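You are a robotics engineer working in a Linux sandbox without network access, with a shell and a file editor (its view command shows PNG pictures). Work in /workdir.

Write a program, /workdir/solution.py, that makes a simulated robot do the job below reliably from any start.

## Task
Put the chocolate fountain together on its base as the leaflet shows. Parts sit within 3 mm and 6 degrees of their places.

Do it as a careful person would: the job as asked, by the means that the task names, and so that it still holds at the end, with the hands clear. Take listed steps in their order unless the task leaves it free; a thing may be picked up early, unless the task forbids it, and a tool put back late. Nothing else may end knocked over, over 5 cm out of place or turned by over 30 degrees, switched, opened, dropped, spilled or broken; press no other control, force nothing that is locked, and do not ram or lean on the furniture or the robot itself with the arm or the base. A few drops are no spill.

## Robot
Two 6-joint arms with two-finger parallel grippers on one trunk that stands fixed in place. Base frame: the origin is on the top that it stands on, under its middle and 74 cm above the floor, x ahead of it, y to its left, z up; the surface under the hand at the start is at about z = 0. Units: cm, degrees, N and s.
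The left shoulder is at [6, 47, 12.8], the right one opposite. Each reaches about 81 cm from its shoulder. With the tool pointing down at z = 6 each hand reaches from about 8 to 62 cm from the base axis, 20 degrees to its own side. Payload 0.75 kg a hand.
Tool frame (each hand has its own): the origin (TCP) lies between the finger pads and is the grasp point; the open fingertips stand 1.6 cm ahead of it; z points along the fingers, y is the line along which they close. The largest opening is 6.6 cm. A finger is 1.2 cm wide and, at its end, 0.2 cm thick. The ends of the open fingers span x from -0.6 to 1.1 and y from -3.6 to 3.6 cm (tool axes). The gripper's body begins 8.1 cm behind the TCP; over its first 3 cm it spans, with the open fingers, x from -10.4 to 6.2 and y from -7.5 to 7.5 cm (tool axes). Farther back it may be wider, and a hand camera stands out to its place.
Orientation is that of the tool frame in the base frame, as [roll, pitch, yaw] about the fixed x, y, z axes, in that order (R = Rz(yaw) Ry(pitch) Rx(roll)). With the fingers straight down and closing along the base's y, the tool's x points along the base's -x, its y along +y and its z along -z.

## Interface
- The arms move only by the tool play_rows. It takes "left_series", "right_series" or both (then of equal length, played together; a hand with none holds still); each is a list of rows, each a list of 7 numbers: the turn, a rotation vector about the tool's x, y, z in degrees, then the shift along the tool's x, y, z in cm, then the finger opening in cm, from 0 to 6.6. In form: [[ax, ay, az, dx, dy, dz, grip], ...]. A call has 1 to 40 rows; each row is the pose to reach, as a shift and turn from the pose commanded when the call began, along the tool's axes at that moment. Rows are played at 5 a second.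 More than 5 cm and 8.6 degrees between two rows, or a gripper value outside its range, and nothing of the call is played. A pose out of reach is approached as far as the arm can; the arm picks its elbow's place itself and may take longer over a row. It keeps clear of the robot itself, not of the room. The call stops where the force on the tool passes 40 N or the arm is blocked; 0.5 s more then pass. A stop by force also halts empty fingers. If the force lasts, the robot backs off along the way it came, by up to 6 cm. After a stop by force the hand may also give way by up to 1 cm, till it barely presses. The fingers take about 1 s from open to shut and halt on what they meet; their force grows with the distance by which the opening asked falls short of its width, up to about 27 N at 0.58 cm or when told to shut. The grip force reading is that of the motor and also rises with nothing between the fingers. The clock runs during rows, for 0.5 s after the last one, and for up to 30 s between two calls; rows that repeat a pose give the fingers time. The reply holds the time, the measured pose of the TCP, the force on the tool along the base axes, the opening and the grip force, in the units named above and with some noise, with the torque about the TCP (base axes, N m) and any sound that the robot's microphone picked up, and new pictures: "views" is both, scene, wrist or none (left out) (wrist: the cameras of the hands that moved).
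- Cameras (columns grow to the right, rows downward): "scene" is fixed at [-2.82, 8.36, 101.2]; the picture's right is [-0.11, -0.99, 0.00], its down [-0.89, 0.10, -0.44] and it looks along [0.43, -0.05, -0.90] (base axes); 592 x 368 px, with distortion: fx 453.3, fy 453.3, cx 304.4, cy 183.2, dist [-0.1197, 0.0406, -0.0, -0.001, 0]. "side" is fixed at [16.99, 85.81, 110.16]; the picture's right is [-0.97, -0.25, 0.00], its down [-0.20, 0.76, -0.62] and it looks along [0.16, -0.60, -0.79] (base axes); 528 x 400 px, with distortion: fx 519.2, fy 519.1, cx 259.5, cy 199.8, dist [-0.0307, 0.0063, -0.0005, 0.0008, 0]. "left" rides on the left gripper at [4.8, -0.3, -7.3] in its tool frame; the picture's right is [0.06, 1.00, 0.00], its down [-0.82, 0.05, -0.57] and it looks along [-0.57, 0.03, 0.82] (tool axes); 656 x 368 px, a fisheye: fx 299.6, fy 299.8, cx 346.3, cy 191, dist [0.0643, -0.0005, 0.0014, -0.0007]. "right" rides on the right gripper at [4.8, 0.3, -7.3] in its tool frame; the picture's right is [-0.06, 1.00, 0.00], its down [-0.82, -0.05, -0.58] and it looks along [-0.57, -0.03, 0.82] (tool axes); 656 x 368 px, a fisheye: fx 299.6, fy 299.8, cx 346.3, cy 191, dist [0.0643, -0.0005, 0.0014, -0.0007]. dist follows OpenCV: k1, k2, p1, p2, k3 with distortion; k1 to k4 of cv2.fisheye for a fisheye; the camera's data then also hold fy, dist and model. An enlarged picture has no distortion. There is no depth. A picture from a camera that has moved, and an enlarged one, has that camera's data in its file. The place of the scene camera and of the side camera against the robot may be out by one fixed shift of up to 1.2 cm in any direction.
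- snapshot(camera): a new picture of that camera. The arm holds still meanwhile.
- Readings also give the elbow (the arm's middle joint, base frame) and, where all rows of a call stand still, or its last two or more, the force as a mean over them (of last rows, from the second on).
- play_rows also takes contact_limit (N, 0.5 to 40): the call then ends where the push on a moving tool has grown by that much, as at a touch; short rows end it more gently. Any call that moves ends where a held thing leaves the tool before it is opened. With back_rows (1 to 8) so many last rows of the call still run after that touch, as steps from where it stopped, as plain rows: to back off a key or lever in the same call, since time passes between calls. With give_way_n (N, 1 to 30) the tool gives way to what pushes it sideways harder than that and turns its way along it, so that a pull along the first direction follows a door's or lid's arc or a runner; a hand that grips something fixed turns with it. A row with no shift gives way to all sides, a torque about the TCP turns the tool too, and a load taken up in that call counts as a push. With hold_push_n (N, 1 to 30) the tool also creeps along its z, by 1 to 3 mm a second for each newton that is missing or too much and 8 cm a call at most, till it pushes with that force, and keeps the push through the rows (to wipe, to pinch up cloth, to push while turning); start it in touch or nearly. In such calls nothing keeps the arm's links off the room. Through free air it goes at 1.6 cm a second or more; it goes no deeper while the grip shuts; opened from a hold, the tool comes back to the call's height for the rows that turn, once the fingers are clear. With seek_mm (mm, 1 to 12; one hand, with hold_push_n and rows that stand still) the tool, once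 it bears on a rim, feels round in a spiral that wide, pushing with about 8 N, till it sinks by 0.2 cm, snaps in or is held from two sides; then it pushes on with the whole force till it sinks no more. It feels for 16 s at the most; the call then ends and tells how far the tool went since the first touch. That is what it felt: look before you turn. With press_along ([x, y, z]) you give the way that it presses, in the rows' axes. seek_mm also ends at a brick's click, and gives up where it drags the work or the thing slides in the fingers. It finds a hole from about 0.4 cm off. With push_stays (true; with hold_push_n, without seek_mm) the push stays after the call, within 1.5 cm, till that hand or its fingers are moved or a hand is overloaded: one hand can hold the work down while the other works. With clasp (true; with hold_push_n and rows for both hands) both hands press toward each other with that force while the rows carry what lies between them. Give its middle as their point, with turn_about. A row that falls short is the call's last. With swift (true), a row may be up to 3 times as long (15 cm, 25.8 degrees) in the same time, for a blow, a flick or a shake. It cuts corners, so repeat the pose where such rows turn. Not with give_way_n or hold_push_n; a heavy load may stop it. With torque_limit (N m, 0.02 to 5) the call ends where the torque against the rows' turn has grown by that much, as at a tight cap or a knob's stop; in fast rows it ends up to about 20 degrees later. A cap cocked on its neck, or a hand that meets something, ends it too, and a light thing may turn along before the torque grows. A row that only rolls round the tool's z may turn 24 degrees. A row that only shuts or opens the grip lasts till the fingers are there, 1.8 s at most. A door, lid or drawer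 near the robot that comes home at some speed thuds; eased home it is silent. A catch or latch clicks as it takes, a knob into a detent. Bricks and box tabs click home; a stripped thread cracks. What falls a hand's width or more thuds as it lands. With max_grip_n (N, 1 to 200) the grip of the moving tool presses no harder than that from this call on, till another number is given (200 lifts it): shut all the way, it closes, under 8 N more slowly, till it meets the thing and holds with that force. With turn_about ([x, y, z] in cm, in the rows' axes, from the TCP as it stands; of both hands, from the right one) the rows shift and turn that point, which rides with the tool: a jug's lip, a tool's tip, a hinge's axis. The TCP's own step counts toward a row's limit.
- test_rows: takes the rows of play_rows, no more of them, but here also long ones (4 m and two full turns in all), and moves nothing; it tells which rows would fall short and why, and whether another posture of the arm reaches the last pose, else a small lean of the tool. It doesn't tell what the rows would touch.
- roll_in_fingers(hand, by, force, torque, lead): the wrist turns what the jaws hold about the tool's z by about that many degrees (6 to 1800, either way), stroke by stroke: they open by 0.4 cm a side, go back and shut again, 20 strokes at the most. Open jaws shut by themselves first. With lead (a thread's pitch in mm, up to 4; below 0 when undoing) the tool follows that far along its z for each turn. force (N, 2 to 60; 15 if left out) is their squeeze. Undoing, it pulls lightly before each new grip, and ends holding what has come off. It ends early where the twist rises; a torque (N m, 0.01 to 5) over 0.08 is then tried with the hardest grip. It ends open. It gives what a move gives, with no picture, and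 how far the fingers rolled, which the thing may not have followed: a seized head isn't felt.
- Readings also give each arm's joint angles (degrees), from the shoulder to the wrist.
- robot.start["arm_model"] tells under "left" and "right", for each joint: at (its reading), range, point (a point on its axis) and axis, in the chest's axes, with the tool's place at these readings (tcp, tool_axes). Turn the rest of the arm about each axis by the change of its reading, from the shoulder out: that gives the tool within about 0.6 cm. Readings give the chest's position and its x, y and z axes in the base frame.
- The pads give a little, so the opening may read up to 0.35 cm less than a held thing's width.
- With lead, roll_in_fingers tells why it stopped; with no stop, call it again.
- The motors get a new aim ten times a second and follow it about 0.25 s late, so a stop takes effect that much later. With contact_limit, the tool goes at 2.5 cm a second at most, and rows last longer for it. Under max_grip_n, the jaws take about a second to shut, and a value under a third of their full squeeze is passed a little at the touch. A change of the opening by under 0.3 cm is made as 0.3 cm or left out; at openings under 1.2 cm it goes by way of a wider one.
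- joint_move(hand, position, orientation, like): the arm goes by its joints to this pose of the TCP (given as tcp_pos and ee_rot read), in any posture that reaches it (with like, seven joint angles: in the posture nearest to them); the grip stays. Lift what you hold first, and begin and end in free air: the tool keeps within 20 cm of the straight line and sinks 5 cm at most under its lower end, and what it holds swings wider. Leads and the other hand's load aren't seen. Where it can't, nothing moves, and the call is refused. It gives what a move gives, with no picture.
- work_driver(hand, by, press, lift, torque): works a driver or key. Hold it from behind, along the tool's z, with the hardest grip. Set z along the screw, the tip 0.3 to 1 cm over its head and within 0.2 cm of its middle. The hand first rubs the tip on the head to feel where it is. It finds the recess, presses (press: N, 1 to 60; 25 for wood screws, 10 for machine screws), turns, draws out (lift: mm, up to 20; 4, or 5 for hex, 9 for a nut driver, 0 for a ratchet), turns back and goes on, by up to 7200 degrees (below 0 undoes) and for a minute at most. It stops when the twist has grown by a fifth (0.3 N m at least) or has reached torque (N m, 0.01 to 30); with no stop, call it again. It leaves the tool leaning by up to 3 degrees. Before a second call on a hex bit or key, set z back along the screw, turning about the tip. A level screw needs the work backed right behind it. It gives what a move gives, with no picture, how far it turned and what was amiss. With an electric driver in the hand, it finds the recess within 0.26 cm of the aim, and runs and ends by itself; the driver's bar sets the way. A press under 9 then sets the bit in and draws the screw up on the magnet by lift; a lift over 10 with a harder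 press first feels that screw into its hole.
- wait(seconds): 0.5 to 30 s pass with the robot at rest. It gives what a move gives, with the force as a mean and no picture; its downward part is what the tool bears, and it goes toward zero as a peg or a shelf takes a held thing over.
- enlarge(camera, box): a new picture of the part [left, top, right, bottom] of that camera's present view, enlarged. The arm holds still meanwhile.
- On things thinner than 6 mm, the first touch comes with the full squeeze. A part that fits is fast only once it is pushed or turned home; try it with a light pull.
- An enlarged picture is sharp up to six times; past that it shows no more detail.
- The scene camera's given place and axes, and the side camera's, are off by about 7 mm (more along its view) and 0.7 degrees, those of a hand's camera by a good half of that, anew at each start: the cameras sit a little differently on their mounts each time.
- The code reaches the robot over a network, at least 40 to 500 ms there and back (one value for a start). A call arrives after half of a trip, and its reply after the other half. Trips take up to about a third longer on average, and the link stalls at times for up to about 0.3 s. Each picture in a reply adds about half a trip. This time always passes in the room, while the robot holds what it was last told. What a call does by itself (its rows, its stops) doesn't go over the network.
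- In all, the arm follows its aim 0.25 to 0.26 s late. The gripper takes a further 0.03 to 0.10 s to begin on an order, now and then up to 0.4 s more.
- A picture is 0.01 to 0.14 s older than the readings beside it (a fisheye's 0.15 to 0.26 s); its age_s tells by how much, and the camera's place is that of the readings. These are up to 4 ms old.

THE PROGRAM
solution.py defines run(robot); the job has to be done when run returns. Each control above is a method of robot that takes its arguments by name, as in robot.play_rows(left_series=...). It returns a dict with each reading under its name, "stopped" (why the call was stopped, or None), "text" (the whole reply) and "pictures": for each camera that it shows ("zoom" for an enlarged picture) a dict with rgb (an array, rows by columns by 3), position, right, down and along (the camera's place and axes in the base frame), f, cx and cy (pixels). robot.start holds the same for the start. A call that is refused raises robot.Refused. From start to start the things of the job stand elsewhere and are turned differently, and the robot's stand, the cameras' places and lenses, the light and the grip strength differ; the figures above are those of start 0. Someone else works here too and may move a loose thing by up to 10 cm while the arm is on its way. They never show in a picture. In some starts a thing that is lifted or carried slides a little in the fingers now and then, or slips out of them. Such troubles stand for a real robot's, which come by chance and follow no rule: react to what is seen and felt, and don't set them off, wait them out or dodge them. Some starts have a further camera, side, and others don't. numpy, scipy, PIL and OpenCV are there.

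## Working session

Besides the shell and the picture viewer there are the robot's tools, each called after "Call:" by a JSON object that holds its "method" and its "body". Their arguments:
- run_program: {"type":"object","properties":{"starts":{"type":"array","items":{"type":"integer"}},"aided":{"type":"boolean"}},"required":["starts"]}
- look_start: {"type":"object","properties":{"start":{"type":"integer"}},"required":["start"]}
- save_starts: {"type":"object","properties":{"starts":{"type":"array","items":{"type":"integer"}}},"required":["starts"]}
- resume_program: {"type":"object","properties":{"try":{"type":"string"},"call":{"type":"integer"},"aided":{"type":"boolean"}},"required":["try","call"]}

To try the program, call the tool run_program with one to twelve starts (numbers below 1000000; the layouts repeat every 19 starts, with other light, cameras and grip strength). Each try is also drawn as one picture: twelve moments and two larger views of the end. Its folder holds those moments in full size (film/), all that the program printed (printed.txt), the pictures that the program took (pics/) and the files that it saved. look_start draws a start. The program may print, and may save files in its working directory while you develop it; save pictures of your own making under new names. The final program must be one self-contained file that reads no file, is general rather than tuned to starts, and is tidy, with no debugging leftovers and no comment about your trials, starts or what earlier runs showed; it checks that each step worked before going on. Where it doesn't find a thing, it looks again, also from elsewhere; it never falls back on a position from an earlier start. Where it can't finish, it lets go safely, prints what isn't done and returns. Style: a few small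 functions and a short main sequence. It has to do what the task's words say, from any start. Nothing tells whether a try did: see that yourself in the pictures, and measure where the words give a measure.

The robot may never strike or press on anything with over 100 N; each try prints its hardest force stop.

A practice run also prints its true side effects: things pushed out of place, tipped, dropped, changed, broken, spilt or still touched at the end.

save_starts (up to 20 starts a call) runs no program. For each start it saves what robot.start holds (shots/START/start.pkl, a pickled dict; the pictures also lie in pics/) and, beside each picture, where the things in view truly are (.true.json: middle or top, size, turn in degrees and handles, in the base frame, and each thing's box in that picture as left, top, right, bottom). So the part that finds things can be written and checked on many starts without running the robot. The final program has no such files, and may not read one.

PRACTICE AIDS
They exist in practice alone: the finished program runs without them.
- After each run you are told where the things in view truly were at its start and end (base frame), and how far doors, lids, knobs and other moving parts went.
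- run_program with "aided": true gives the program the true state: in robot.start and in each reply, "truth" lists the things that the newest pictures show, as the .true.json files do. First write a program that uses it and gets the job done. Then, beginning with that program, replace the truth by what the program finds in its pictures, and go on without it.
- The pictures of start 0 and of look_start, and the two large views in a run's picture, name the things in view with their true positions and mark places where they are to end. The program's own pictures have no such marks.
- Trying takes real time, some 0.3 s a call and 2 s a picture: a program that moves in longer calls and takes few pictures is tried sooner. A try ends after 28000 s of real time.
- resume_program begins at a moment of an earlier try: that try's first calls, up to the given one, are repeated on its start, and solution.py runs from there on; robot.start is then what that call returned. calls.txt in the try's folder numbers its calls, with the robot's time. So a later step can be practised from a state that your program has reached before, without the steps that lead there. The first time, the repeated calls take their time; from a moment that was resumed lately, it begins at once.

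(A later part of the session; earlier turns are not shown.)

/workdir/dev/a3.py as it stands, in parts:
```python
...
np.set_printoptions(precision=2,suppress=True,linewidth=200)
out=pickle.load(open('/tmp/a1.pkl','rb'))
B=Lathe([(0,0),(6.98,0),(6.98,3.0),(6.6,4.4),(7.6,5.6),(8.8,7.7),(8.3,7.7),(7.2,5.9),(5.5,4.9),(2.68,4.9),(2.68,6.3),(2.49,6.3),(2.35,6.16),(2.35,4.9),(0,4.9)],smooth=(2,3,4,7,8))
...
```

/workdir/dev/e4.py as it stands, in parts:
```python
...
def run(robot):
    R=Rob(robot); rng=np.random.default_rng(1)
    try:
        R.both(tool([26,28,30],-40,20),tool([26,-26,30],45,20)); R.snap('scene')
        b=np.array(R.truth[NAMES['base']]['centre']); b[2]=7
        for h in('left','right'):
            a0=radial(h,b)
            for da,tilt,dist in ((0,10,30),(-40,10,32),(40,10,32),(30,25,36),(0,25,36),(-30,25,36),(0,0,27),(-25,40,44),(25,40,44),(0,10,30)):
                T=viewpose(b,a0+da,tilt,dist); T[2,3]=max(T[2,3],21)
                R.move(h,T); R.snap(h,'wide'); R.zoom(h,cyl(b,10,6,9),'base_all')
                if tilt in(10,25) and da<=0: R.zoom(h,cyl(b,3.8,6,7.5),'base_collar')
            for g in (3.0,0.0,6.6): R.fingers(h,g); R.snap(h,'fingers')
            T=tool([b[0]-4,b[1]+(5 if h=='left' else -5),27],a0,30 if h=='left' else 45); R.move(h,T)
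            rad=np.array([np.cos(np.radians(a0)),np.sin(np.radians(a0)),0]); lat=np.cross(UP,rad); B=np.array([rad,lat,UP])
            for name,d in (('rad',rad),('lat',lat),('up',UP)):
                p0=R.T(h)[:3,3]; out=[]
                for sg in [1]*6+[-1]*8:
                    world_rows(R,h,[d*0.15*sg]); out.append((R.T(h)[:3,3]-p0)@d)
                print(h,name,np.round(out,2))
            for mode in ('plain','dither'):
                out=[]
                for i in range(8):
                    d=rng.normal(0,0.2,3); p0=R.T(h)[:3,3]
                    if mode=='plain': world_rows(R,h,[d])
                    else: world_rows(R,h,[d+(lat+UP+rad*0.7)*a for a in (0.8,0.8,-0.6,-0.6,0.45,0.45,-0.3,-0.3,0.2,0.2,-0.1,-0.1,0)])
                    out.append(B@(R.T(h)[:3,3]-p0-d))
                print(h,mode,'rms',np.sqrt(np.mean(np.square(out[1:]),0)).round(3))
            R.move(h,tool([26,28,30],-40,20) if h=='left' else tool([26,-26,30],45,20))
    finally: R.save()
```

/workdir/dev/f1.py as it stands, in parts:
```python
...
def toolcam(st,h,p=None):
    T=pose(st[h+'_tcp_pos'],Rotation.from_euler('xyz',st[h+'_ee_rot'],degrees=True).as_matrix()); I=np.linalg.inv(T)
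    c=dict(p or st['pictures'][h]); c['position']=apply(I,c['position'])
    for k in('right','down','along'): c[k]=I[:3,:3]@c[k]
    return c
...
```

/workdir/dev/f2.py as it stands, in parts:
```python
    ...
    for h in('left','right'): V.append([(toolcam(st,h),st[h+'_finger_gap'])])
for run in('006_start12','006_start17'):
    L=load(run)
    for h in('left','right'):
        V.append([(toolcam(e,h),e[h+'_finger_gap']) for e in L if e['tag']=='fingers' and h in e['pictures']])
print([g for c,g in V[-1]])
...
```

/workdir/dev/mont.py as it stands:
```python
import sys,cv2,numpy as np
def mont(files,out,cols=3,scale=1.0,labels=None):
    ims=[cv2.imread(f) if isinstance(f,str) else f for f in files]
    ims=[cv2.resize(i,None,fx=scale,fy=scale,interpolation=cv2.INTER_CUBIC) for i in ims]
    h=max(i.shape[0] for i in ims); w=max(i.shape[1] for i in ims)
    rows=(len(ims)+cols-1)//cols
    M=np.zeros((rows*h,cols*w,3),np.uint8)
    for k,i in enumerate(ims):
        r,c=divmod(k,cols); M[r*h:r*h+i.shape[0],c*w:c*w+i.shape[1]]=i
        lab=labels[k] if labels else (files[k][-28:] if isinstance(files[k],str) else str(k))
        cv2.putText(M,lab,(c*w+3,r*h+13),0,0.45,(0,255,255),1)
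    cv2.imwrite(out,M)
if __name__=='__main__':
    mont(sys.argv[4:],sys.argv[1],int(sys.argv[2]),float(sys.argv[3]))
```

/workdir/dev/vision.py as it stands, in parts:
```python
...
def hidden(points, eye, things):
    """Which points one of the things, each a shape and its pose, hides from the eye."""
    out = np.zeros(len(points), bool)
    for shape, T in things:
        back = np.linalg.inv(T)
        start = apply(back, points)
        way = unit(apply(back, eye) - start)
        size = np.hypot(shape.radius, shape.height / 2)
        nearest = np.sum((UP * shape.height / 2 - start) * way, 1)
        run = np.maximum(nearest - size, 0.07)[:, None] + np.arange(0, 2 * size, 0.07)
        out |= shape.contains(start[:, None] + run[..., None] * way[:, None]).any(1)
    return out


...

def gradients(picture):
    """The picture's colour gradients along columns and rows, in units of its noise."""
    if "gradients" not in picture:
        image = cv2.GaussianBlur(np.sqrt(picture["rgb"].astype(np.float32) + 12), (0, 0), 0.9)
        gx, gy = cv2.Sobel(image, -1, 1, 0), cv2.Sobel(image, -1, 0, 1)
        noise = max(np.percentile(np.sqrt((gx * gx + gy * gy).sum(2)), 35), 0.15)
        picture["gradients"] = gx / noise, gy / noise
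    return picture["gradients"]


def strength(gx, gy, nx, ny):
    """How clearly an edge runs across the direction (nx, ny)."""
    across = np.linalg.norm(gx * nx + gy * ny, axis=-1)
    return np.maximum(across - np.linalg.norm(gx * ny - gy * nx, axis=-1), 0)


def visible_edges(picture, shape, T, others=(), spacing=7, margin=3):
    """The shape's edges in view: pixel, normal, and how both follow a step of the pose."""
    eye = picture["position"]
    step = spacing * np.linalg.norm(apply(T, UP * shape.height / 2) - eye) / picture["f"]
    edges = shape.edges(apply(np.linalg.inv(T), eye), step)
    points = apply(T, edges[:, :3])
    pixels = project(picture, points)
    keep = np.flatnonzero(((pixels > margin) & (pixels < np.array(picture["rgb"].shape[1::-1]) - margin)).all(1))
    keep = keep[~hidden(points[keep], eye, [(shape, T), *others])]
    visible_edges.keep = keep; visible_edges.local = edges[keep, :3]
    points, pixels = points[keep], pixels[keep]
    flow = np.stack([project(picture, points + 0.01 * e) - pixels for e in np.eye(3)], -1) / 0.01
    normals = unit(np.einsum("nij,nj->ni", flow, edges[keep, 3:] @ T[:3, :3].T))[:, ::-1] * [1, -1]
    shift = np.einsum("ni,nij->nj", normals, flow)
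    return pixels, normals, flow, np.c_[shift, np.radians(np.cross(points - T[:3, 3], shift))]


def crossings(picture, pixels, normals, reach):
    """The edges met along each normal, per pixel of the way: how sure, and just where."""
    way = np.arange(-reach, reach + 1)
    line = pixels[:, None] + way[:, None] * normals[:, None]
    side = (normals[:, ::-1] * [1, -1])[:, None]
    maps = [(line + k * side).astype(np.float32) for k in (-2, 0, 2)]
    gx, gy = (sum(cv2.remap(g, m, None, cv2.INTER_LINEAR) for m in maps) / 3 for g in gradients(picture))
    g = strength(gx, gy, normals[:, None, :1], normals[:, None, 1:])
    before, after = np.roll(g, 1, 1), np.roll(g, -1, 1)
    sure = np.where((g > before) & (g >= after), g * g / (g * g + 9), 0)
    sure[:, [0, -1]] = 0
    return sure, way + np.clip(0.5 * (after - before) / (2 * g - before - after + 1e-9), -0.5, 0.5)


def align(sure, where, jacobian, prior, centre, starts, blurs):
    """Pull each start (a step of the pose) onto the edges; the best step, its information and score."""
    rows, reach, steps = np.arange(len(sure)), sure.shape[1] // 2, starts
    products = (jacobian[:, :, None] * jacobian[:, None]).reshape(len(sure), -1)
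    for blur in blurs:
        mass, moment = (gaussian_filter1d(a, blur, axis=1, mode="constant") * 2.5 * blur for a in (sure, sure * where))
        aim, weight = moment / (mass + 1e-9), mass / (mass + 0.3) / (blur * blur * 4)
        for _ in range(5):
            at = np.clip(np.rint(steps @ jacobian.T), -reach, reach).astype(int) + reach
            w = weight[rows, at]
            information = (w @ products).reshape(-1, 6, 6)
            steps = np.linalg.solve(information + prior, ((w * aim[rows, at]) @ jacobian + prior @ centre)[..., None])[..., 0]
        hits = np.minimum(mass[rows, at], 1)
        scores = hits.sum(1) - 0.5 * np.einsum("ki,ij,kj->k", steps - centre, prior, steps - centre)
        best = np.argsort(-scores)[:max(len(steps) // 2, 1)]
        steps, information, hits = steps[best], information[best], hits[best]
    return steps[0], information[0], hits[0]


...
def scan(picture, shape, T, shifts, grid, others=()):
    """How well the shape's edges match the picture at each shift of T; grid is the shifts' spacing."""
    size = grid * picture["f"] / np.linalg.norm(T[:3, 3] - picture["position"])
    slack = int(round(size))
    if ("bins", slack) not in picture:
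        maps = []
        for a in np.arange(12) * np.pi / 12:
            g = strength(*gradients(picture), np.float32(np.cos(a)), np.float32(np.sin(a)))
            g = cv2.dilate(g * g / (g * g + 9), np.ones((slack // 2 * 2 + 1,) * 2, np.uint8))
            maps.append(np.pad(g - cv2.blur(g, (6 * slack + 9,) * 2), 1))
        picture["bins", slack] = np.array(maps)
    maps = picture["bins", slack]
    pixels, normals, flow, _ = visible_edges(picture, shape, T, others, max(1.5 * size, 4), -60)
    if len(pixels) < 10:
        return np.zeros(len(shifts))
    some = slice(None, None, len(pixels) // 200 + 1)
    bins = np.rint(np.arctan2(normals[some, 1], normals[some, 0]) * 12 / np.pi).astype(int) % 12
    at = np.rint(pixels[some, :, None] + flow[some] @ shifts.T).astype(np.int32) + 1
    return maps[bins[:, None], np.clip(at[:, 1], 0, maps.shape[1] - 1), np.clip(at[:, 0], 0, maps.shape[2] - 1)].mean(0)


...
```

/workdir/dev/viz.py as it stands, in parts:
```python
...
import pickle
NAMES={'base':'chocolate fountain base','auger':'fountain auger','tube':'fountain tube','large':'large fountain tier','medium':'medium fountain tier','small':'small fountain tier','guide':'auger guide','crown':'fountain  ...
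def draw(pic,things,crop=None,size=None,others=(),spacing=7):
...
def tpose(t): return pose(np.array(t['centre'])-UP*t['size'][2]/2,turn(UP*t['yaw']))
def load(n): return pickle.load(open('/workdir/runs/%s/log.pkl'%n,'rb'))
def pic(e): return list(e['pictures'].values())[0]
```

View /workdir/view/c2_f.png

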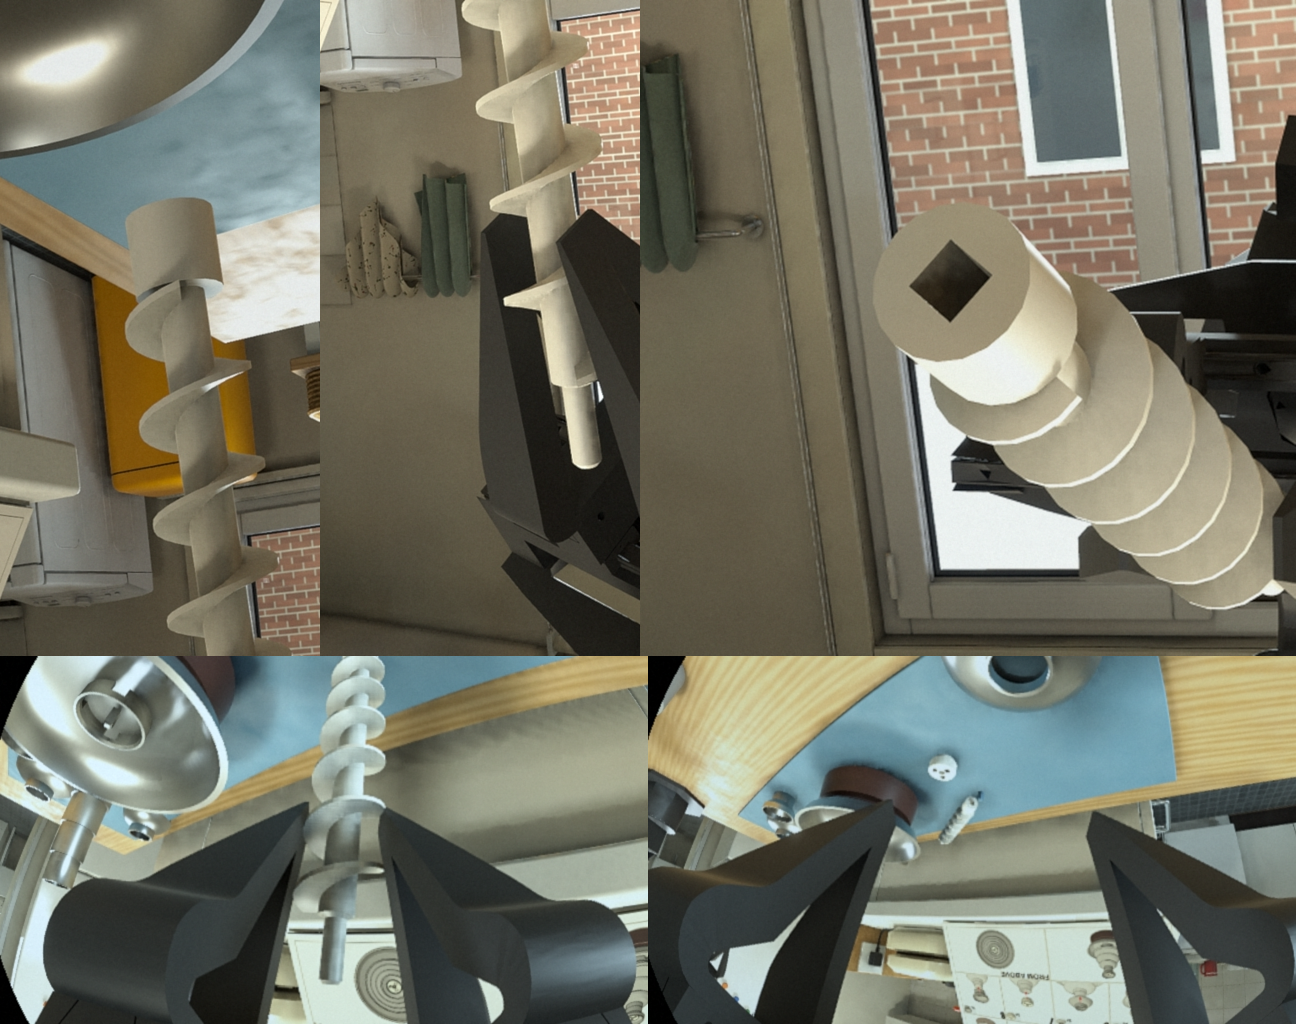

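```bash
mkdir -p /workdir/src; cd /workdir; cat > src/s1_geometry.py <<'E'
"""Put the chocolate fountain together on its base: auger, tube, three tiers, guide, crown.

The parts are found by fitting their known outlines to the edges in the pictures. One Kalman filter
holds their places together with the errors of the arms and cameras. One hand carries a part while
the other hand's camera watches it go on. Lengths are in cm, angles in degrees.
"""
from collections import namedtuple
from itertools import product

import cv2
import numpy as np
from scipy.ndimage import gaussian_filter1d
from scipy.spatial import ConvexHull
from scipy.spatial.transform import Rotation

UP = np.array([0.0, 0.0, 1.0])


# ---------------------------------------------------------------- geometry

def unit(v):
    return v / (np.linalg.norm(v, axis=-1, keepdims=True) + 1e-12)


def turn(vector):
    """The matrix of a rotation vector."""
    return cv2.Rodrigues(np.radians(np.asarray(vector, float)))[0]


def pose(place, axes=np.eye(3)):
    T = np.eye(4)
    T[:3, :3], T[:3, 3] = axes, place
    return T


def spun(angle):
    return pose(0, turn(UP * angle))


def shifted(T, shift):
    return pose(T[:3, 3] + shift, T[:3, :3])


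def nudged(T, step):
    """T shifted by step[:3] and turned about its own origin by step[3:]."""
    return pose(T[:3, 3] + step[:3], turn(step[3:]) @ T[:3, :3])


def offset(T, origin):
    """The step that nudges origin to T."""
    spin = Rotation.from_matrix(T[:3, :3] @ origin[:3, :3].T).as_rotvec(degrees=True)
    return np.r_[T[:3, 3] - origin[:3, 3], spin]


def apply(T, points):
    return np.asarray(points, float) @ T[:3, :3].T + T[:3, 3]


def between(a, b):
    """The angle between two directions."""
    return np.degrees(np.arccos(np.clip(unit(a) @ unit(b), -1, 1)))


def doubt(shift, tilt, spin=None):
    """The covariance of a step, from its standard deviations."""
    return np.diag(np.r_[np.ones(3) * shift, tilt, tilt, tilt if spin is None else spin] ** 2.0)


def project(camera, points):
    ray = np.asarray(points, float) - camera["position"]
    depth = np.maximum(ray @ camera["along"], 1e-3)
    x, y = ray @ camera["right"] / depth, ray @ camera["down"] / depth
    r, k = np.hypot(x, y) + 1e-12, camera.get("dist")
    if camera.get("model") == "fisheye":
        t = np.arctan(r)
        scale = t * np.polyval([*k[::-1], 1], t * t) / r
        x, y = x * scale, y * scale
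    elif camera.get("model") == "radial":
        scale = np.polyval([k[4], k[1], k[0], 1], np.minimum(r * r, 1))
        x, y = (x * scale + 2 * k[2] * x * y + k[3] * (r * r + 2 * x * x),
                y * scale + 2 * k[3] * x * y + k[2] * (r * r + 2 * y * y))
    return np.stack([camera["f"] * x + camera["cx"], camera.get("fy", camera["f"]) * y + camera["cy"]], -1)


# ---------------------------------------------------------------- shapes
# A shape has corners that enclose it, tells which points it contains, and gives the creases and
# silhouettes that face an eye, as rows of a point and a tangent.

def polyline(corners, step):
    corners = np.asarray(corners, float)
    run = np.r_[0, np.cumsum(np.linalg.norm(np.diff(corners, axis=0), axis=1))]
    at = np.arange(step / 2, run[-1], step)
    leg = np.searchsorted(run, at) - 1
    way = unit(corners[leg + 1] - corners[leg])
    return np.c_[corners[leg] + way * (at - run[leg])[:, None], way]


def rings(outline, count=12, start=0.0):
    """Points round the z axis at each (radius, height)."""
    a = start + np.arange(count) * 2 * np.pi / count
    return np.vstack([np.c_[r * np.cos(a), r * np.sin(a), np.full(count, z)] for r, z in outline])


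class Lathe:
    """A solid of revolution, from its (radius, height) outline; smooth names the rounded corners."""
    CELL = 0.02

    def __init__(self, outline, smooth=()):
        self.outline, self.smooth = np.array(outline, float), smooth
        self.corners = rings(self.outline[ConvexHull(self.outline).vertices])
        self.mask = np.zeros((self.outline.max(0)[::-1] / self.CELL).astype(int) + 4, np.uint8)
        cv2.fillPoly(self.mask, [np.round(self.outline / self.CELL).astype(np.int32)], 1)
        self.mask = cv2.erode(self.mask, np.ones((3, 3), np.uint8))
        self.mask[0] = 0

    def contains(self, p):
        row = np.clip(p[..., 2] / self.CELL + 0.5, 0, self.mask.shape[0] - 1)
        column = np.minimum(np.hypot(p[..., 0], p[..., 1]) / self.CELL + 0.5, self.mask.shape[1] - 1)
        return self.mask[row.astype(int), column.astype(int)] > 0

    def edges(self, eye, step):
        ends = np.roll(self.outline, -1, 0)
        normals = unit(ends - self.outline)[:, ::-1] * [1, -1]
        reach, bearing = np.hypot(*eye[:2]), np.arctan2(eye[1], eye[0])
        found = []
        for i, ((r, z), end) in enumerate(zip(self.outline, ends)):
            a = np.arange(0, 2 * np.pi * r, step) / max(r, 1e-6)
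            one, two = (nr * (reach * np.cos(a - bearing) - r) + nz * (eye[2] - z) > 0 for nr, nz in normals[[i - 1, i]])
            a = a[one ^ two if i in self.smooth else one | two]
            found.append(np.c_[r * np.cos(a), r * np.sin(a), z + 0 * a, -np.sin(a), np.cos(a), 0 * a])
            nr, nz = normals[i]
            cosine = (nr * r - nz * (eye[2] - z)) / (nr * reach + 1e-9)
            if nr > 0 and abs(cosine) < 1:
                for b in bearing + np.arccos(cosine) * np.array([-1, 1]):
                    found.append(polyline(rings([(r, z), end], 1, b), step))
        return np.vstack(found)


class Block:
    """A convex solid, from its corners."""

    def __init__(self, corners):
        hull = ConvexHull(corners)
        self.corners, self.planes = hull.points, hull.equations
        self.creases = [(hull.points[np.intersect1d(hull.simplices[i], hull.simplices[j])], [i, j])
                        for i, row in enumerate(hull.neighbors) for j in row
                        if i < j and self.planes[i, :3] @ self.planes[j, :3] < 0.97]

    def contains(self, p):
        return (p @ self.planes[:, :3].T + self.planes[:, 3] < -0.02).all(-1)

    def edges(self, eye, step):
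        facing = self.planes @ np.r_[eye, 1] > 0
        return np.vstack([np.zeros((0, 6))] + [polyline(e, step) for e, sides in self.creases if facing[sides].any()])


class Flight:
    """The right-handed blade of a screw, whose underside starts on the x axis at the height low."""

    def __init__(self, radius, root, low, pitch, turns, thickness):
        self.radius, self.low, self.pitch, self.turns, self.thickness = radius, low, pitch, turns, thickness
        a = np.linspace(0, 2 * np.pi * turns, 250)
        r = np.r_[root, np.full(len(a), radius), root]
        a = np.r_[0, a, a[-1]]
        self.rim = np.c_[r * np.cos(a), r * np.sin(a), low + pitch * a / (2 * np.pi)]
        self.corners = rings([(radius, low), (radius, self.rim[-1, 2])])

    def contains(self, p):
        angle = np.arctan2(p[..., 1], p[..., 0]) / (2 * np.pi)
        lap, depth = np.divmod(p[..., 2] - self.low - self.pitch * angle, self.pitch)
        return ((np.hypot(p[..., 0], p[..., 1]) < self.radius - 0.02) & (abs(lap + angle - self.turns / 2) < self.turns / 2)
                & (depth > 0.01) & (depth < self.thickness - 0.01))

    def edges(self, eye, step):
        under = polyline(self.rim, step)
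        front = np.sum(under[:, :2] * (eye - under[:, :3])[:, :2], 1) > 0
        top = np.sum(np.cross(under[:, :3] * [1, 1, 0], under[:, 3:]) * (eye - under[:, :3]), 1) > 0
        return np.vstack([under[front | ~top], under[front | top] + [0, 0, self.thickness, 0, 0, 0]])


class Union:
    def __init__(self, *shapes):
        self.shapes, self.corners = shapes, np.vstack([s.corners for s in shapes])

    def contains(self, p):
        return np.any([s.contains(p) for s in self.shapes], 0)

    def edges(self, eye, step):
        return np.vstack([s.edges(eye, step) for s in self.shapes])


def hidden(points, eye, things):
    """Which points one of the things, each a shape and its pose, hides from the eye."""
    out = np.zeros(len(points), bool)
    for shape, T in things:
        start = apply(np.linalg.inv(T), points)
        way = apply(np.linalg.inv(T), eye) - start
        low, high = ((bound - start) / (way + 1e-12) for bound in (shape.corners.min(0), shape.corners.max(0)))
        length = np.linalg.norm(way, axis=1)
        near = np.maximum(np.minimum(low, high).max(1) * length, 0.07)
        far = np.minimum(np.maximum(low, high).min(1), 1) * length
        rays = np.flatnonzero((far > near) & ~out)
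        if len(rays):
            run = near[rays, None] + np.arange(0, (far - near)[rays].max(), 0.07)
            out[rays] = shape.contains(start[rays, None] + run[..., None] * unit(way[rays])[:, None]).any(1)
    return out


# ---------------------------------------------------------------- edges in pictures

Fit = namedtuple("Fit", "T information score count")


def gradients(picture):
    """The picture's colour gradients along columns and rows, in units of its noise."""
    if "gradients" not in picture:
        image = cv2.GaussianBlur(np.sqrt(picture["rgb"].astype(np.float32) + 12), (0, 0), 0.9)
        gx, gy = cv2.Sobel(image, -1, 1, 0), cv2.Sobel(image, -1, 0, 1)
        noise = max(np.percentile(np.sqrt((gx * gx + gy * gy).sum(2)), 35), 0.15)
        picture["gradients"] = gx / noise, gy / noise
    return picture["gradients"]


def strength(gx, gy, nx, ny):
    """How clearly an edge runs across the direction (nx, ny)."""
    across = np.linalg.norm(gx * nx + gy * ny, axis=-1)
    return np.maximum(across - np.linalg.norm(gx * ny - gy * nx, axis=-1), 0)


def visible_edges(picture, shape, T, others=(), spacing=7, margin=3):
    """The shape's edges in view: pixel, normal, and how these follow a shift and a step of the pose."""
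    eye = picture["position"]
    step = spacing * np.linalg.norm(apply(T, shape.corners.mean(0)) - eye) / picture["f"]
    edges = shape.edges(apply(np.linalg.inv(T), eye), step)
    points = apply(T, edges[:, :3])
    pixels = project(picture, points)
    keep = np.flatnonzero(((pixels > margin) & (pixels < np.array(picture["rgb"].shape[1::-1]) - margin)).all(1))
    keep = keep[~hidden(points[keep], eye, [(shape, T), *others])]
    points, pixels = points[keep], pixels[keep]
    flow = np.stack([project(picture, points + 0.01 * e) - pixels for e in np.eye(3)], -1) / 0.01
    normals = unit(np.einsum("nij,nj->ni", flow, edges[keep, 3:] @ T[:3, :3].T))[:, ::-1] * [1, -1]
    shift = np.einsum("ni,nij->nj", normals, flow)
    return pixels, normals, flow, np.c_[shift, np.radians(np.cross(points - T[:3, 3], shift))]


def crossings(picture, pixels, normals, reach):
    """The edges met along each normal, per pixel of the way: how sure, and just where."""
    way = np.arange(-reach, reach + 1)
    line = pixels[:, None] + way[:, None] * normals[:, None]
    side = (normals[:, ::-1] * [1, -1])[:, None]
    maps = [(line + k * side).astype(np.float32) for k in (-2, 0, 2)]
    gx, gy = (sum(cv2.remap(g, m, None, cv2.INTER_LINEAR) for m in maps) / 3 for g in gradients(picture))
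    g = strength(gx, gy, normals[:, None, :1], normals[:, None, 1:])
    before, after = np.roll(g, 1, 1), np.roll(g, -1, 1)
    sure = np.where((g > before) & (g >= after), g * g / (g * g + 9), 0)
    sure[:, [0, -1]] = 0
    return sure, way + np.clip(0.5 * (after - before) / (2 * g - before - after + 1e-9), -0.5, 0.5)


def align(sure, where, jacobian, prior, centre, steps, blurs):
    """Pull some trial steps of the pose onto the edges; gives the best, its information and its hits."""
    rows, reach = np.arange(len(sure)), sure.shape[1] // 2
    products = (jacobian[:, :, None] * jacobian[:, None]).reshape(len(sure), -1)
    for blur in blurs:
        mass, moment = (gaussian_filter1d(a, blur, axis=1, mode="constant") * 2.5 * blur for a in (sure, sure * where))
        aim, weight = moment / (mass + 1e-9), mass / (mass + 0.3) / (blur * blur * 4)
        for _ in range(5):
            at = np.clip(np.rint(steps @ jacobian.T), -reach, reach).astype(int) + reach
            w = weight[rows, at]
            information = (w @ products).reshape(-1, 6, 6)
            pull = (w * aim[rows, at]) @ jacobian + prior @ centre
            steps = np.linalg.solve(information + prior, pull[..., None])[..., 0]
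        hits = np.minimum(mass[rows, at], 1)
        scores = hits.sum(1) - 0.5 * np.einsum("ki,ij,kj->k", steps - centre, prior, steps - centre)
        best = np.argsort(-scores)[:max(len(steps) // 2, 1)]
        steps, information, hits = steps[best], information[best], hits[best]
    return steps[0], information[0], hits[0]


def fit(picture, shape, T, believed, spread, others=(), reach=24, tries=120):
    """The pose near T at which the shape's edges lie on the picture's, given a belief and its spread."""
    prior, chance = np.linalg.inv(spread), np.random.default_rng(0)
    for blurs in ((reach / 6, max(reach / 12, 1.2), 1.2), (2, 1.2), (1, 0.8)):
        pixels, normals, _, jacobian = visible_edges(picture, shape, T, others)
        if len(pixels) < 12:
            return Fit(T, np.zeros((6, 6)), 0.0, 0)
        cloud = np.linalg.inv(prior + jacobian.T @ jacobian / len(pixels) / (0.25 * reach) ** 2)
        trials = np.r_[np.zeros((1, 6)), chance.multivariate_normal(np.zeros(6), cloud, tries, method="eigh")]
        step, information, hits = align(*crossings(picture, pixels, normals, reach), jacobian, prior,
                                        offset(believed, T), trials, blurs)
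        T, reach, tries = nudged(T, step), max(reach // 2, 6), tries // 3
    return Fit(T, information, hits.mean(), len(hits))


def scan(picture, shape, T, shifts, grid, others=()):
    """How well the shape's edges match the picture at each shift of T; grid is the shifts' spacing."""
    size = grid * picture["f"] / np.linalg.norm(T[:3, 3] - picture["position"])
    slack = int(round(size)) // 2 * 2 + 1
    if ("bins", slack) not in picture:
        maps = []
        for a in np.arange(12) * np.pi / 12:
            g = strength(*gradients(picture), np.float32(np.cos(a)), np.float32(np.sin(a)))
            g = cv2.dilate(g * g / (g * g + 9), np.ones((slack, slack), np.uint8))
            maps.append(np.pad(g - cv2.blur(g, (6 * slack + 9,) * 2), 1))
        picture["bins", slack] = np.array(maps)
    maps = picture["bins", slack]
    pixels, normals, flow, _ = visible_edges(picture, shape, T, others, max(1.5 * size, 4), -60)
    if len(pixels) < 10:
        return np.zeros(len(shifts))
    some = slice(None, None, len(pixels) // 200 + 1)
    bins = np.rint(np.arctan2(normals[some, 1], normals[some, 0]) * 12 / np.pi).astype(int) % 12
    at = np.rint(pixels[some, :, None] + flow[some] @ shifts.T).astype(np.int32) + 1
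    rows, columns = np.clip(at[:, 1], 0, maps.shape[1] - 1), np.clip(at[:, 0], 0, maps.shape[2] - 1)
    return maps[bins[:, None], rows, columns].mean(0)


def locate(picture, shape, T, spread, others=(), peaks=3):
    """Search across the view as far from T as the spread allows, then fit the best few places."""
    middle = apply(T, shape.corners.mean(0))
    way, pixel = unit(middle - picture["position"]), np.linalg.norm(middle - picture["position"]) / picture["f"]
    across = unit(np.cross(way, picture["down"]))
    plane = np.array([across, np.cross(way, across)])
    follow = plane @ np.c_[np.eye(3), np.radians(np.cross(np.eye(3), middle - T[:3, 3]).T)]
    slack = 3 * np.sqrt(np.linalg.eigvalsh(follow @ spread @ follow.T).max())
    fits = [fit(picture, shape, T, T, spread, others, int(np.clip(slack / pixel + 8, 12, 24)))]
    if slack > 14 * pixel:
        grid = max(slack / 22, 2 * pixel)
        shifts = np.array(list(product(np.arange(-slack, slack + grid, grid), repeat=2))) @ plane
        scores = scan(picture, shape, T, shifts, grid, others)
        for _ in range(peaks):
            shift = shifts[np.argmax(scores)]
            scores[np.linalg.norm(shifts - shift, axis=1) < 5 * grid] = -1
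            fits.append(fit(picture, shape, shifted(T, shift), T, spread, others))
    return max(fits, key=lambda f: f.score * np.sqrt(f.count))
E
cat > dev/v2.py <<'E'
import sys,pickle,glob,json
sys.path.insert(0,'/workdir/dev'); sys.path.insert(0,'/workdir/src')
for _f in sorted(glob.glob('/workdir/src/s*.py')): exec(compile(open(_f).read(),_f,'exec'))
from mont import mont
np.set_printoptions(precision=3,suppress=True,linewidth=200)
NAMES={'base':'chocolate fountain base','auger':'fountain auger','tube':'fountain tube','large':'large fountain tier','medium':'medium fountain tier','small':'small fountain tier','guide':'auger guide','crown':'fountain crown'}
def draw(pic,things,crop=None,size=None,others=(),spacing=7,cols=((0,0,255),(0,255,0),(255,0,255),(0,255,255))):
    im=pic['rgb'][...,::-1].copy(); s=1; o=np.zeros(2)
    Q=[visible_edges(pic,sh,T,[t for t in things if t[0] is not sh]+list(others),spacing)[0] for sh,T in things]
    P=np.vstack(Q) if Q else np.zeros((0,2))
    if size and not len(P): return cv2.resize(im,(size,size))
    if crop is not None and len(P):
        c=(P.min(0)+P.max(0))/2; r=(P.max(0)-P.min(0)).max()/2+crop; s=size/(2*r); o=c-r
        im=cv2.warpAffine(im,np.array([[s,0,-o[0]*s],[0,s,-o[1]*s]]),(size,size),flags=cv2.INTER_CUBIC)
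    for k,P in enumerate(Q):
        for p in np.clip((P-o)*s,-9,9999): cv2.circle(im,(int(round(p[0]*8)),int(round(p[1]*8))),7,cols[k%4],-1,cv2.LINE_AA,3)
    return im
def truth(e,k):
    for t in e.get('truth') or []:
        if t['name']==NAMES[k]: return t
def tpose(t): return pose(np.array(t['centre'])-UP*t['size'][2]/2,turn(UP*t['yaw']))
def load(n): return pickle.load(open('/workdir/runs/%s/log.pkl'%n,'rb'))
def pic(e): return list(e['pictures'].values())[0]
def bundle(build,th,views,sd,rounds=(4,3,2,1.5,1.2,1,1),say=True):
    """build(th)->shape; views: [picture,T,others]; generic finite differences by nearest edge points"""
    from scipy.spatial import cKDTree
    th=np.array(th,float); sd=np.array(sd,float); n=len(th); Ts=[v[1] for v in views]
    for blur in rounds:
        sh=build(th); var=[build(th+e*sd*0.1) for e in np.eye(n)]; D=[]
        for (p,_,oth),T in zip(views,Ts):
            px,nr,flow,J=visible_edges(p,sh,T,oth,5); eye=apply(np.linalg.inv(T),p['position']); st=5*np.linalg.norm(apply(T,sh.corners.mean(0))-p['position'])/p['f']
            e0=sh.edges(eye,st); k=cKDTree(project(p,apply(T,e0[:,:3]))).query(px)[1]; q=e0[k]; G=np.zeros((len(px),n))
            for j,v in enumerate(var):
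                e1=v.edges(eye,st/4); d,m=cKDTree(e1*[1,1,1,.3,.3,.3]).query(q*[1,1,1,.3,.3,.3]); dv=e1[m,:3]-q[:,:3]; dv-=e1[m,3:]*np.sum(dv*e1[m,3:],1)[:,None]
                G[:,j]=np.where(np.linalg.norm(dv,axis=1)<0.05,np.sum((dv@T[:3,:3].T)*J[:,:3],1),0)/(sd[j]*0.1)
            D.append((J,G,*crossings(p,px,nr,16)))
        N=n+6*len(D); d=np.zeros(N)
        for it in range(8):
            H=np.diag(np.r_[1/sd**2,np.tile([1,1,1,.1,.1,.01],len(D))]); g=np.zeros(N)
            for j,(J,G,sure,where) in enumerate(D):
                idx=np.r_[np.arange(n),n+6*j+np.arange(6)]; A=np.c_[G,J]; cur=A@d[idx]
                K=sure*np.exp(-0.5*((where-cur[:,None])/blur)**2); m=K.sum(1); aim=(K*where).sum(1)/(m+1e-9); w=m/(m+.3)/blur**2/4
                H[np.ix_(idx,idx)]+=A.T@(A*w[:,None]); g[idx]+=A.T@(w*aim)
            d=np.linalg.solve(H,g)
        th=th+d[:n]; Ts=[nudged(T,d[n+6*j:][:6]) for j,T in enumerate(Ts)]
        if say: print(blur,th)
    print('sd',np.sqrt(np.diag(np.linalg.inv(H)))[:n])
    return th,Ts
E
cat > dev/g3.py <<'E'
from v2 import *
def build(t):
    hr,hh,sr,sh,pr,low,pitch,turns,th,side=t
    return Union(Lathe([(0,0),(hr,0),(hr,hh),(sr,hh),(sr,sh),(pr,sh),(pr,15.8),(0,15.8)]),Flight(1.2,sr,low,pitch,turns,th))
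th=[.88,1.7,.5,14.1,.3,1.8,1.9,5.75,.13,.7]; A=build(th); V=[]
for s in (2,12,13,17):
    L=load('005_start%d'%s)
    for i,e in enumerate(L):
        if e['tag']=='auger_side' and 'zoom' in e['pictures'] and L[i+1]['tag']=='auger_side':
            t=truth(e,'auger'); print(s,t)
            for p in (pic(e),pic(L[i+1])):
                fs=[locate(p,A,tpose(t)@spun(a),doubt(1.2,3,25)) for a in range(0,360,60)]
                f=max(fs,key=lambda f:f.score*np.sqrt(f.count)); o=offset(f.T,tpose(t)); print('  ',o,round(f.score,2),f.count); V.append([p,f.T,[]])
pickle.dump([[{k:v for k,v in p.items() if isinstance(k,str) and k!='gradients'},T,o] for p,T,o in V],open('/tmp/aug.pkl','wb'))
mont([draw(p,[(A,T)])[:,150:500] for p,T,o in V[4:]],'/workdir/view/c2_g.png',4,1,labels=list('abcd'))
E
cd dev; time python3 g3.py
```

```text
2 {'name': 'fountain auger', 'centre': [28.4, 4.0, 24.0], 'size': [2.4, 2.4, 15.8], 'yaw': -117.0, 'tilt': 3, 'foot_top_z': [16.1, 32.0]}
   [ -1.006  -0.816   1.37    1.208  -9.888 -67.871] 0.43 411
   [-1.294  0.107  2.079 -3.464 -4.898 73.08 ] 0.18 483
12 {'name': 'fountain auger', 'centre': [28.5, 4.0, 24.2], 'size': [2.4, 2.4, 15.8], 'yaw': -120.0, 'tilt': 3, 'foot_top_z': [16.2, 32.2]}
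   [ 0.313 -0.677  0.293  3.337  1.721 -4.129] 0.46 432
   [   0.365   -0.785   -0.311    0.204    5.051 -118.798] 0.46 368
13 {'name': 'fountain auger', 'centre': [28.3, 4.2, 24.4], 'size': [2.4, 2.4, 15.8], 'yaw': -111.0, 'tilt': 2, 'foot_top_z': [16.4, 32.3]}
   [-0.124 -1.137 -0.057 -1.363  0.47   0.553] 0.42 454
   [ -0.12   -1.03   -0.311  -0.869   0.181 -50.513] 0.38 370
17 {'name': 'fountain auger', 'centre': [27.8, 3.5, 24.1], 'size': [2.4, 2.4, 15.8], 'yaw': -113.0, 'tilt': 3, 'foot_top_z': [16.2, 32.1]}
   [-0.768 -0.691  0.516 -2.84  -5.405  1.833] 0.47 435
   [ -0.871  -0.641   1.093  -6.46   -1.357 110.597] 0.38 431
real	0m8.152s
user	0m13.899s
sys	0m0.493s
```

View /workdir/view/c2_g.png

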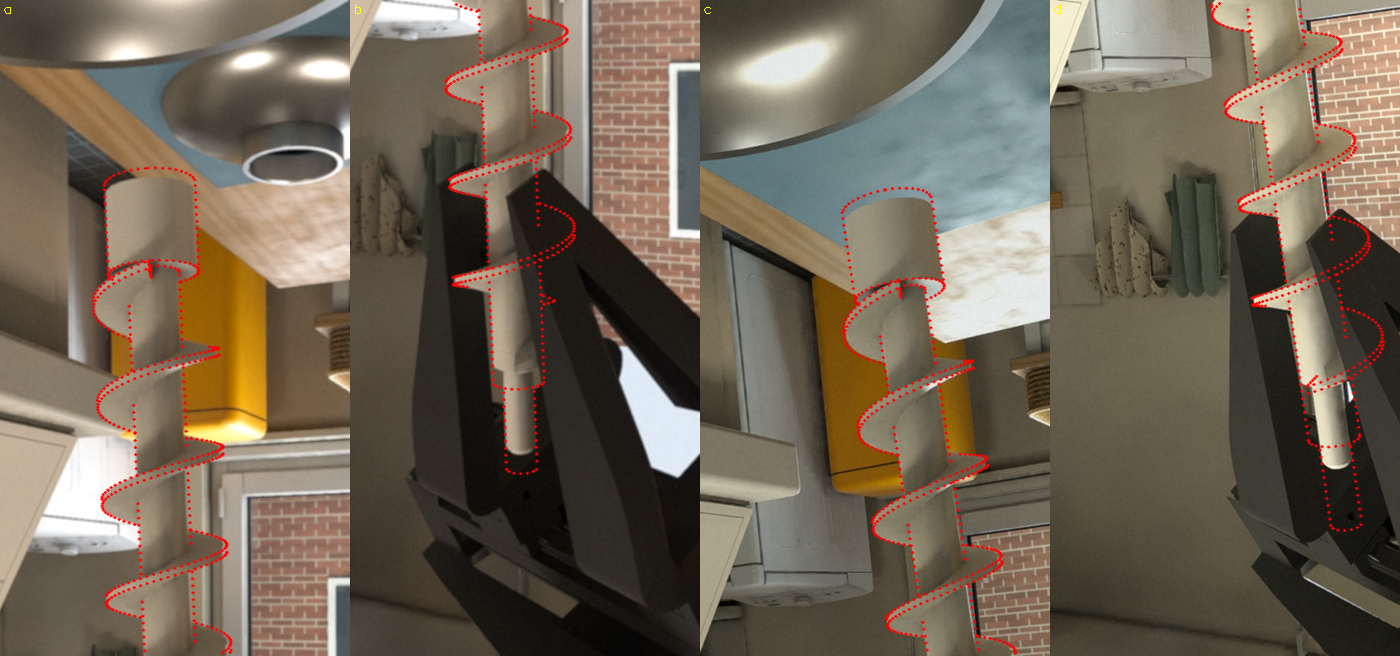

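```bash
cd /workdir/dev; cat > g4.py <<'E'
from v2 import *
def build(t):
    hr,hh,sr,sh,pr,low,pitch,turns,th,R=t
    return Union(Lathe([(0,0),(hr,0),(hr,hh),(sr,hh),(sr,sh),(pr,sh),(pr,15.75),(pr-.05,15.8),(0,15.8)]),Flight(R,sr,low,pitch,turns,th))
V=pickle.load(open('/tmp/aug.pkl','rb')); W=[]
for (a,T,_),(b,_,_) in zip(V[::2],V[1::2]):
    c=dict(a); cy=max(a['cy'],b['cy']); c['cy']=cy; im=np.zeros((1300,656,3),np.uint8)
    for p in (b,a):
        s=a['f']/p['f']; M=np.array([[s,0,c['cx']-s*p['cx']],[0,s,c['cy']-s*p['cy']]])
        w=cv2.warpAffine(p['rgb'],M,(656,1300),flags=cv2.INTER_CUBIC); m=cv2.warpAffine(np.ones((656,656),np.uint8),M,(656,1300),flags=cv2.INTER_NEAREST); m=cv2.erode(m,np.ones((5,5),np.uint8))>0; im[m]=w[m]
    c['rgb']=im[:np.flatnonzero(im.any((1,2))).max()]; W.append([c,T,[]])
W=W[1:]
best=None
for pitch in (1.9,2.0,2.1):
    th=[.87,1.5,.45,14.1,.28,1.65,pitch,(13-1.65)/pitch,.13,1.2]; A=build(th)
    fs=[locate(p,A,shifted(T,T[:3,2]*.2),doubt(.5,2,10)) for p,T,_ in W]; s=np.mean([f.score for f in fs]); print(pitch,[round(f.score,2) for f in fs])
    if best is None or s>best[0]: best=s,th,fs
W=[[p,f.T,[]] for (p,_,_),f in zip(W,best[2])]
th,Ts=bundle(build,best[1],W,[.1,.2,.1,.3,.1,.2,.03,.1,.05,.001],(6,4,3,2,2,1.5,1,1))
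A=build(th)
mont([np.rot90(draw(p,[(A,T)])[:,200:460]) for (p,_,_),T in zip(W,Ts)],'/workdir/view/c2_h.png',1,1,labels=list('abcd'))
E
python3 g4.py
```

```text
1.9 [np.float64(0.31), np.float64(0.34), np.float64(0.38)]
2.0 [np.float64(0.33), np.float64(0.37), np.float64(0.39)]
2.1 [np.float64(0.31), np.float64(0.3), np.float64(0.25)]
6 [ 0.885  1.61   0.494 13.957  0.256  1.705  1.987  5.692  0.067  1.2  ]
4 [ 0.892  1.624  0.499 13.983  0.283  1.722  1.987  5.698  0.083  1.2  ]
3 [ 0.896  1.618  0.503 14.008  0.304  1.673  2.     5.68   0.145  1.201]
2 [ 0.899  1.609  0.504 14.013  0.309  1.662  2.002  5.673  0.163  1.201]
2 [ 0.899  1.609  0.505 14.014  0.309  1.661  2.003  5.671  0.163  1.201]
1.5 [ 0.9    1.607  0.504 14.013  0.309  1.664  2.002  5.676  0.16   1.201]
1 [ 0.901  1.607  0.503 14.009  0.309  1.67   2.001  5.682  0.156  1.202]
1 [ 0.901  1.607  0.503 14.01   0.309  1.67   2.001  5.684  0.156  1.202]
sd [0.004 0.008 0.003 0.012 0.005 0.009 0.002 0.025 0.003 0.001]
```

View /workdir/view/c2_h.png

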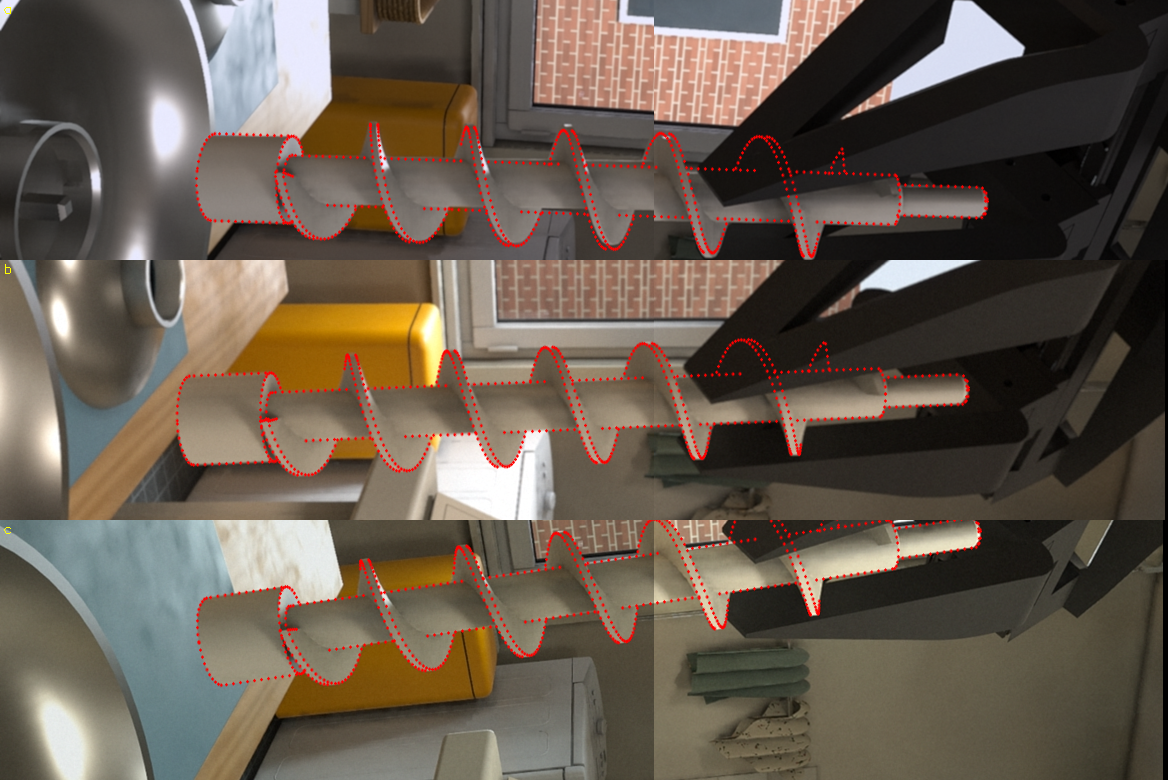

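```bash
cd /workdir/dev; cat > g5.py <<'E'
from v2 import *
class Sq:
    def __init__(s,a,ang): s.c=rings([(a/2**.5,0)],4,np.radians(45+ang)); s.corners=s.c
    def contains(s,p): return np.zeros(p.shape[:-1],bool)
    def edges(s,eye,step): return polyline(np.r_[s.c,s.c[:1]],step)
def build(t):
    side,ang,low=t
    return Union(Lathe([(0,0),(.9,0),(.9,1.6),(.5,1.6),(.5,14),(.3,14),(.3,15.75),(.25,15.8),(0,15.8)]),Flight(1.2,.5,low,2,6,.16),Sq(side,ang))
A=build([.7,0,1.67]); W=[]
for s in (12,13,17):
    L=load('005_start%d'%s)
    for i,e in enumerate(L):
        if e['tag']=='auger_under' and 'zoom' in e['pictures']:
            h='left'; p=pic(e); Tt=lambda e:pose(e[h+'_tcp_pos'],Rotation.from_euler('xyz',e[h+'_ee_rot'],degrees=True).as_matrix())
            e0=[x for x in L if x['tag']=='auger_side'][0]; T=Tt(e)@np.linalg.inv(Tt(e0))@tpose(truth(e0,'auger'))
            f=locate(p,A,T,doubt(.8,5,5),peaks=8); print(offset(f.T,T),f.score); W.append([p,f.T,[]])
th,Ts=bundle(build,[.7,0,1.67],W,[.1,5,.05],(3,2,1.5,1,1))
ims=[draw(p,[(build(th),T)],5,430,spacing=9) for (p,_,_),T in zip(W,Ts)]
def base(t):
    r1,zf,ro,zc,rc,ri,ci,rb,zb,r2=t
    return Lathe([(0,0),(rb,0),(rb,zb),(6.5,4.6),(r2,5.7),(8.8,7.7),(r1,7.7),(7.2,5.9),(5.5,zf),(ro,zf),(ro,zc),(rc,zc),(ri,zc-ci),(ri,zf),(0,zf)],smooth=(2,3,4,7,8))
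th=[8.3,4.9,2.68,6.3,2.49,2.35,.14,6.98,3.5,7.8]; B=base(th)
out=pickle.load(open('/tmp/a1.pkl','rb')); W=[]; C=[]
for run in('006_start12','006_start17'):
    L=load(run)
    for (r,i),T in out.items():
        if r==run and (r,i)!=('006_start12',9):
            W.append([pic(L[i]),T,[]])
            if L[i+1]['tag']=='base_collar' and (r,i) not in(('006_start12',110),('006_start12',137)): C.append([pic(L[i+1]),len(W)-1,truth(L[2],'base')['yaw']])
th,Ts=bundle(base,th,W,[.1,.1,.05,.1,.05,.03,.03,.1,.3,.2],(3,2,1.5,1,1))
print([float(round(fit(p,base(th),T,T,doubt(.1,.3),reach=6).score,2)) for (p,_,_),T in zip(W,Ts)])
ims+=[draw(W[j][0],[(base(th),Ts[j])],5,430,spacing=9) for j in (3,7,27)]
pickle.dump((th,[({k:v for k,v in p.items() if isinstance(k,str)},Ts[j],y) for p,j,y in C]),open('/tmp/col.pkl','wb'))
mont(ims,'/workdir/view/c2_i.png',3,1,labels=list('abcdef'))
E
python3 g5.py
```

```text
[ 0.321 -1.026 -0.961  1.591  3.924 -0.73 ] 0.14600636699331154
[-0.702 -0.375  0.901 -1.923 -0.099 -2.729] 0.4963154943599484
[ 1.294  0.837 -0.649  0.655 -1.671  0.768] 0.1571639540283492
3 [ 0.664 -0.405  1.64 ]
2 [ 0.664 -0.389  1.633]
1.5 [ 0.664 -0.307  1.641]
1 [ 0.665 -0.324  1.66 ]
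1 [ 0.666 -0.482  1.673]
sd [0.006 1.043 0.011]
3 [8.29  4.89  2.577 6.207 2.541 2.384 0.249 6.941 3.5   7.688]
2 [8.292 4.968 2.638 6.217 2.495 2.346 0.261 6.932 3.5   7.649]
1.5 [8.294 5.01  2.662 6.217 2.484 2.323 0.227 6.922 3.5   7.648]
1 [8.294 5.023 2.666 6.217 2.484 2.315 0.208 6.91  3.5   7.643]
1 [8.294 5.024 2.666 6.217 2.484 2.315 0.208 6.903 3.5   7.645]
sd [0.001 0.004 0.001 0.002 0.002 0.002 0.004 0.003 0.3   0.005]
[0.83, 0.84, 0.8, 0.8, 0.83, 0.85, 0.76, 0.7, 0.84, 0.69, 0.7, 0.7, 0.77, 0.77, 0.77, 0.77, 0.66, 0.73, 0.74, 0.87, 0.9, 0.88, 0.8, 0.78, 0.81, 0.88, 0.76, 0.68, 0.88, 0.81, 0.78, 0.82, 0.73, 0.74, 0.68, 0.76, 0.67, 0.61, 0.81]
```

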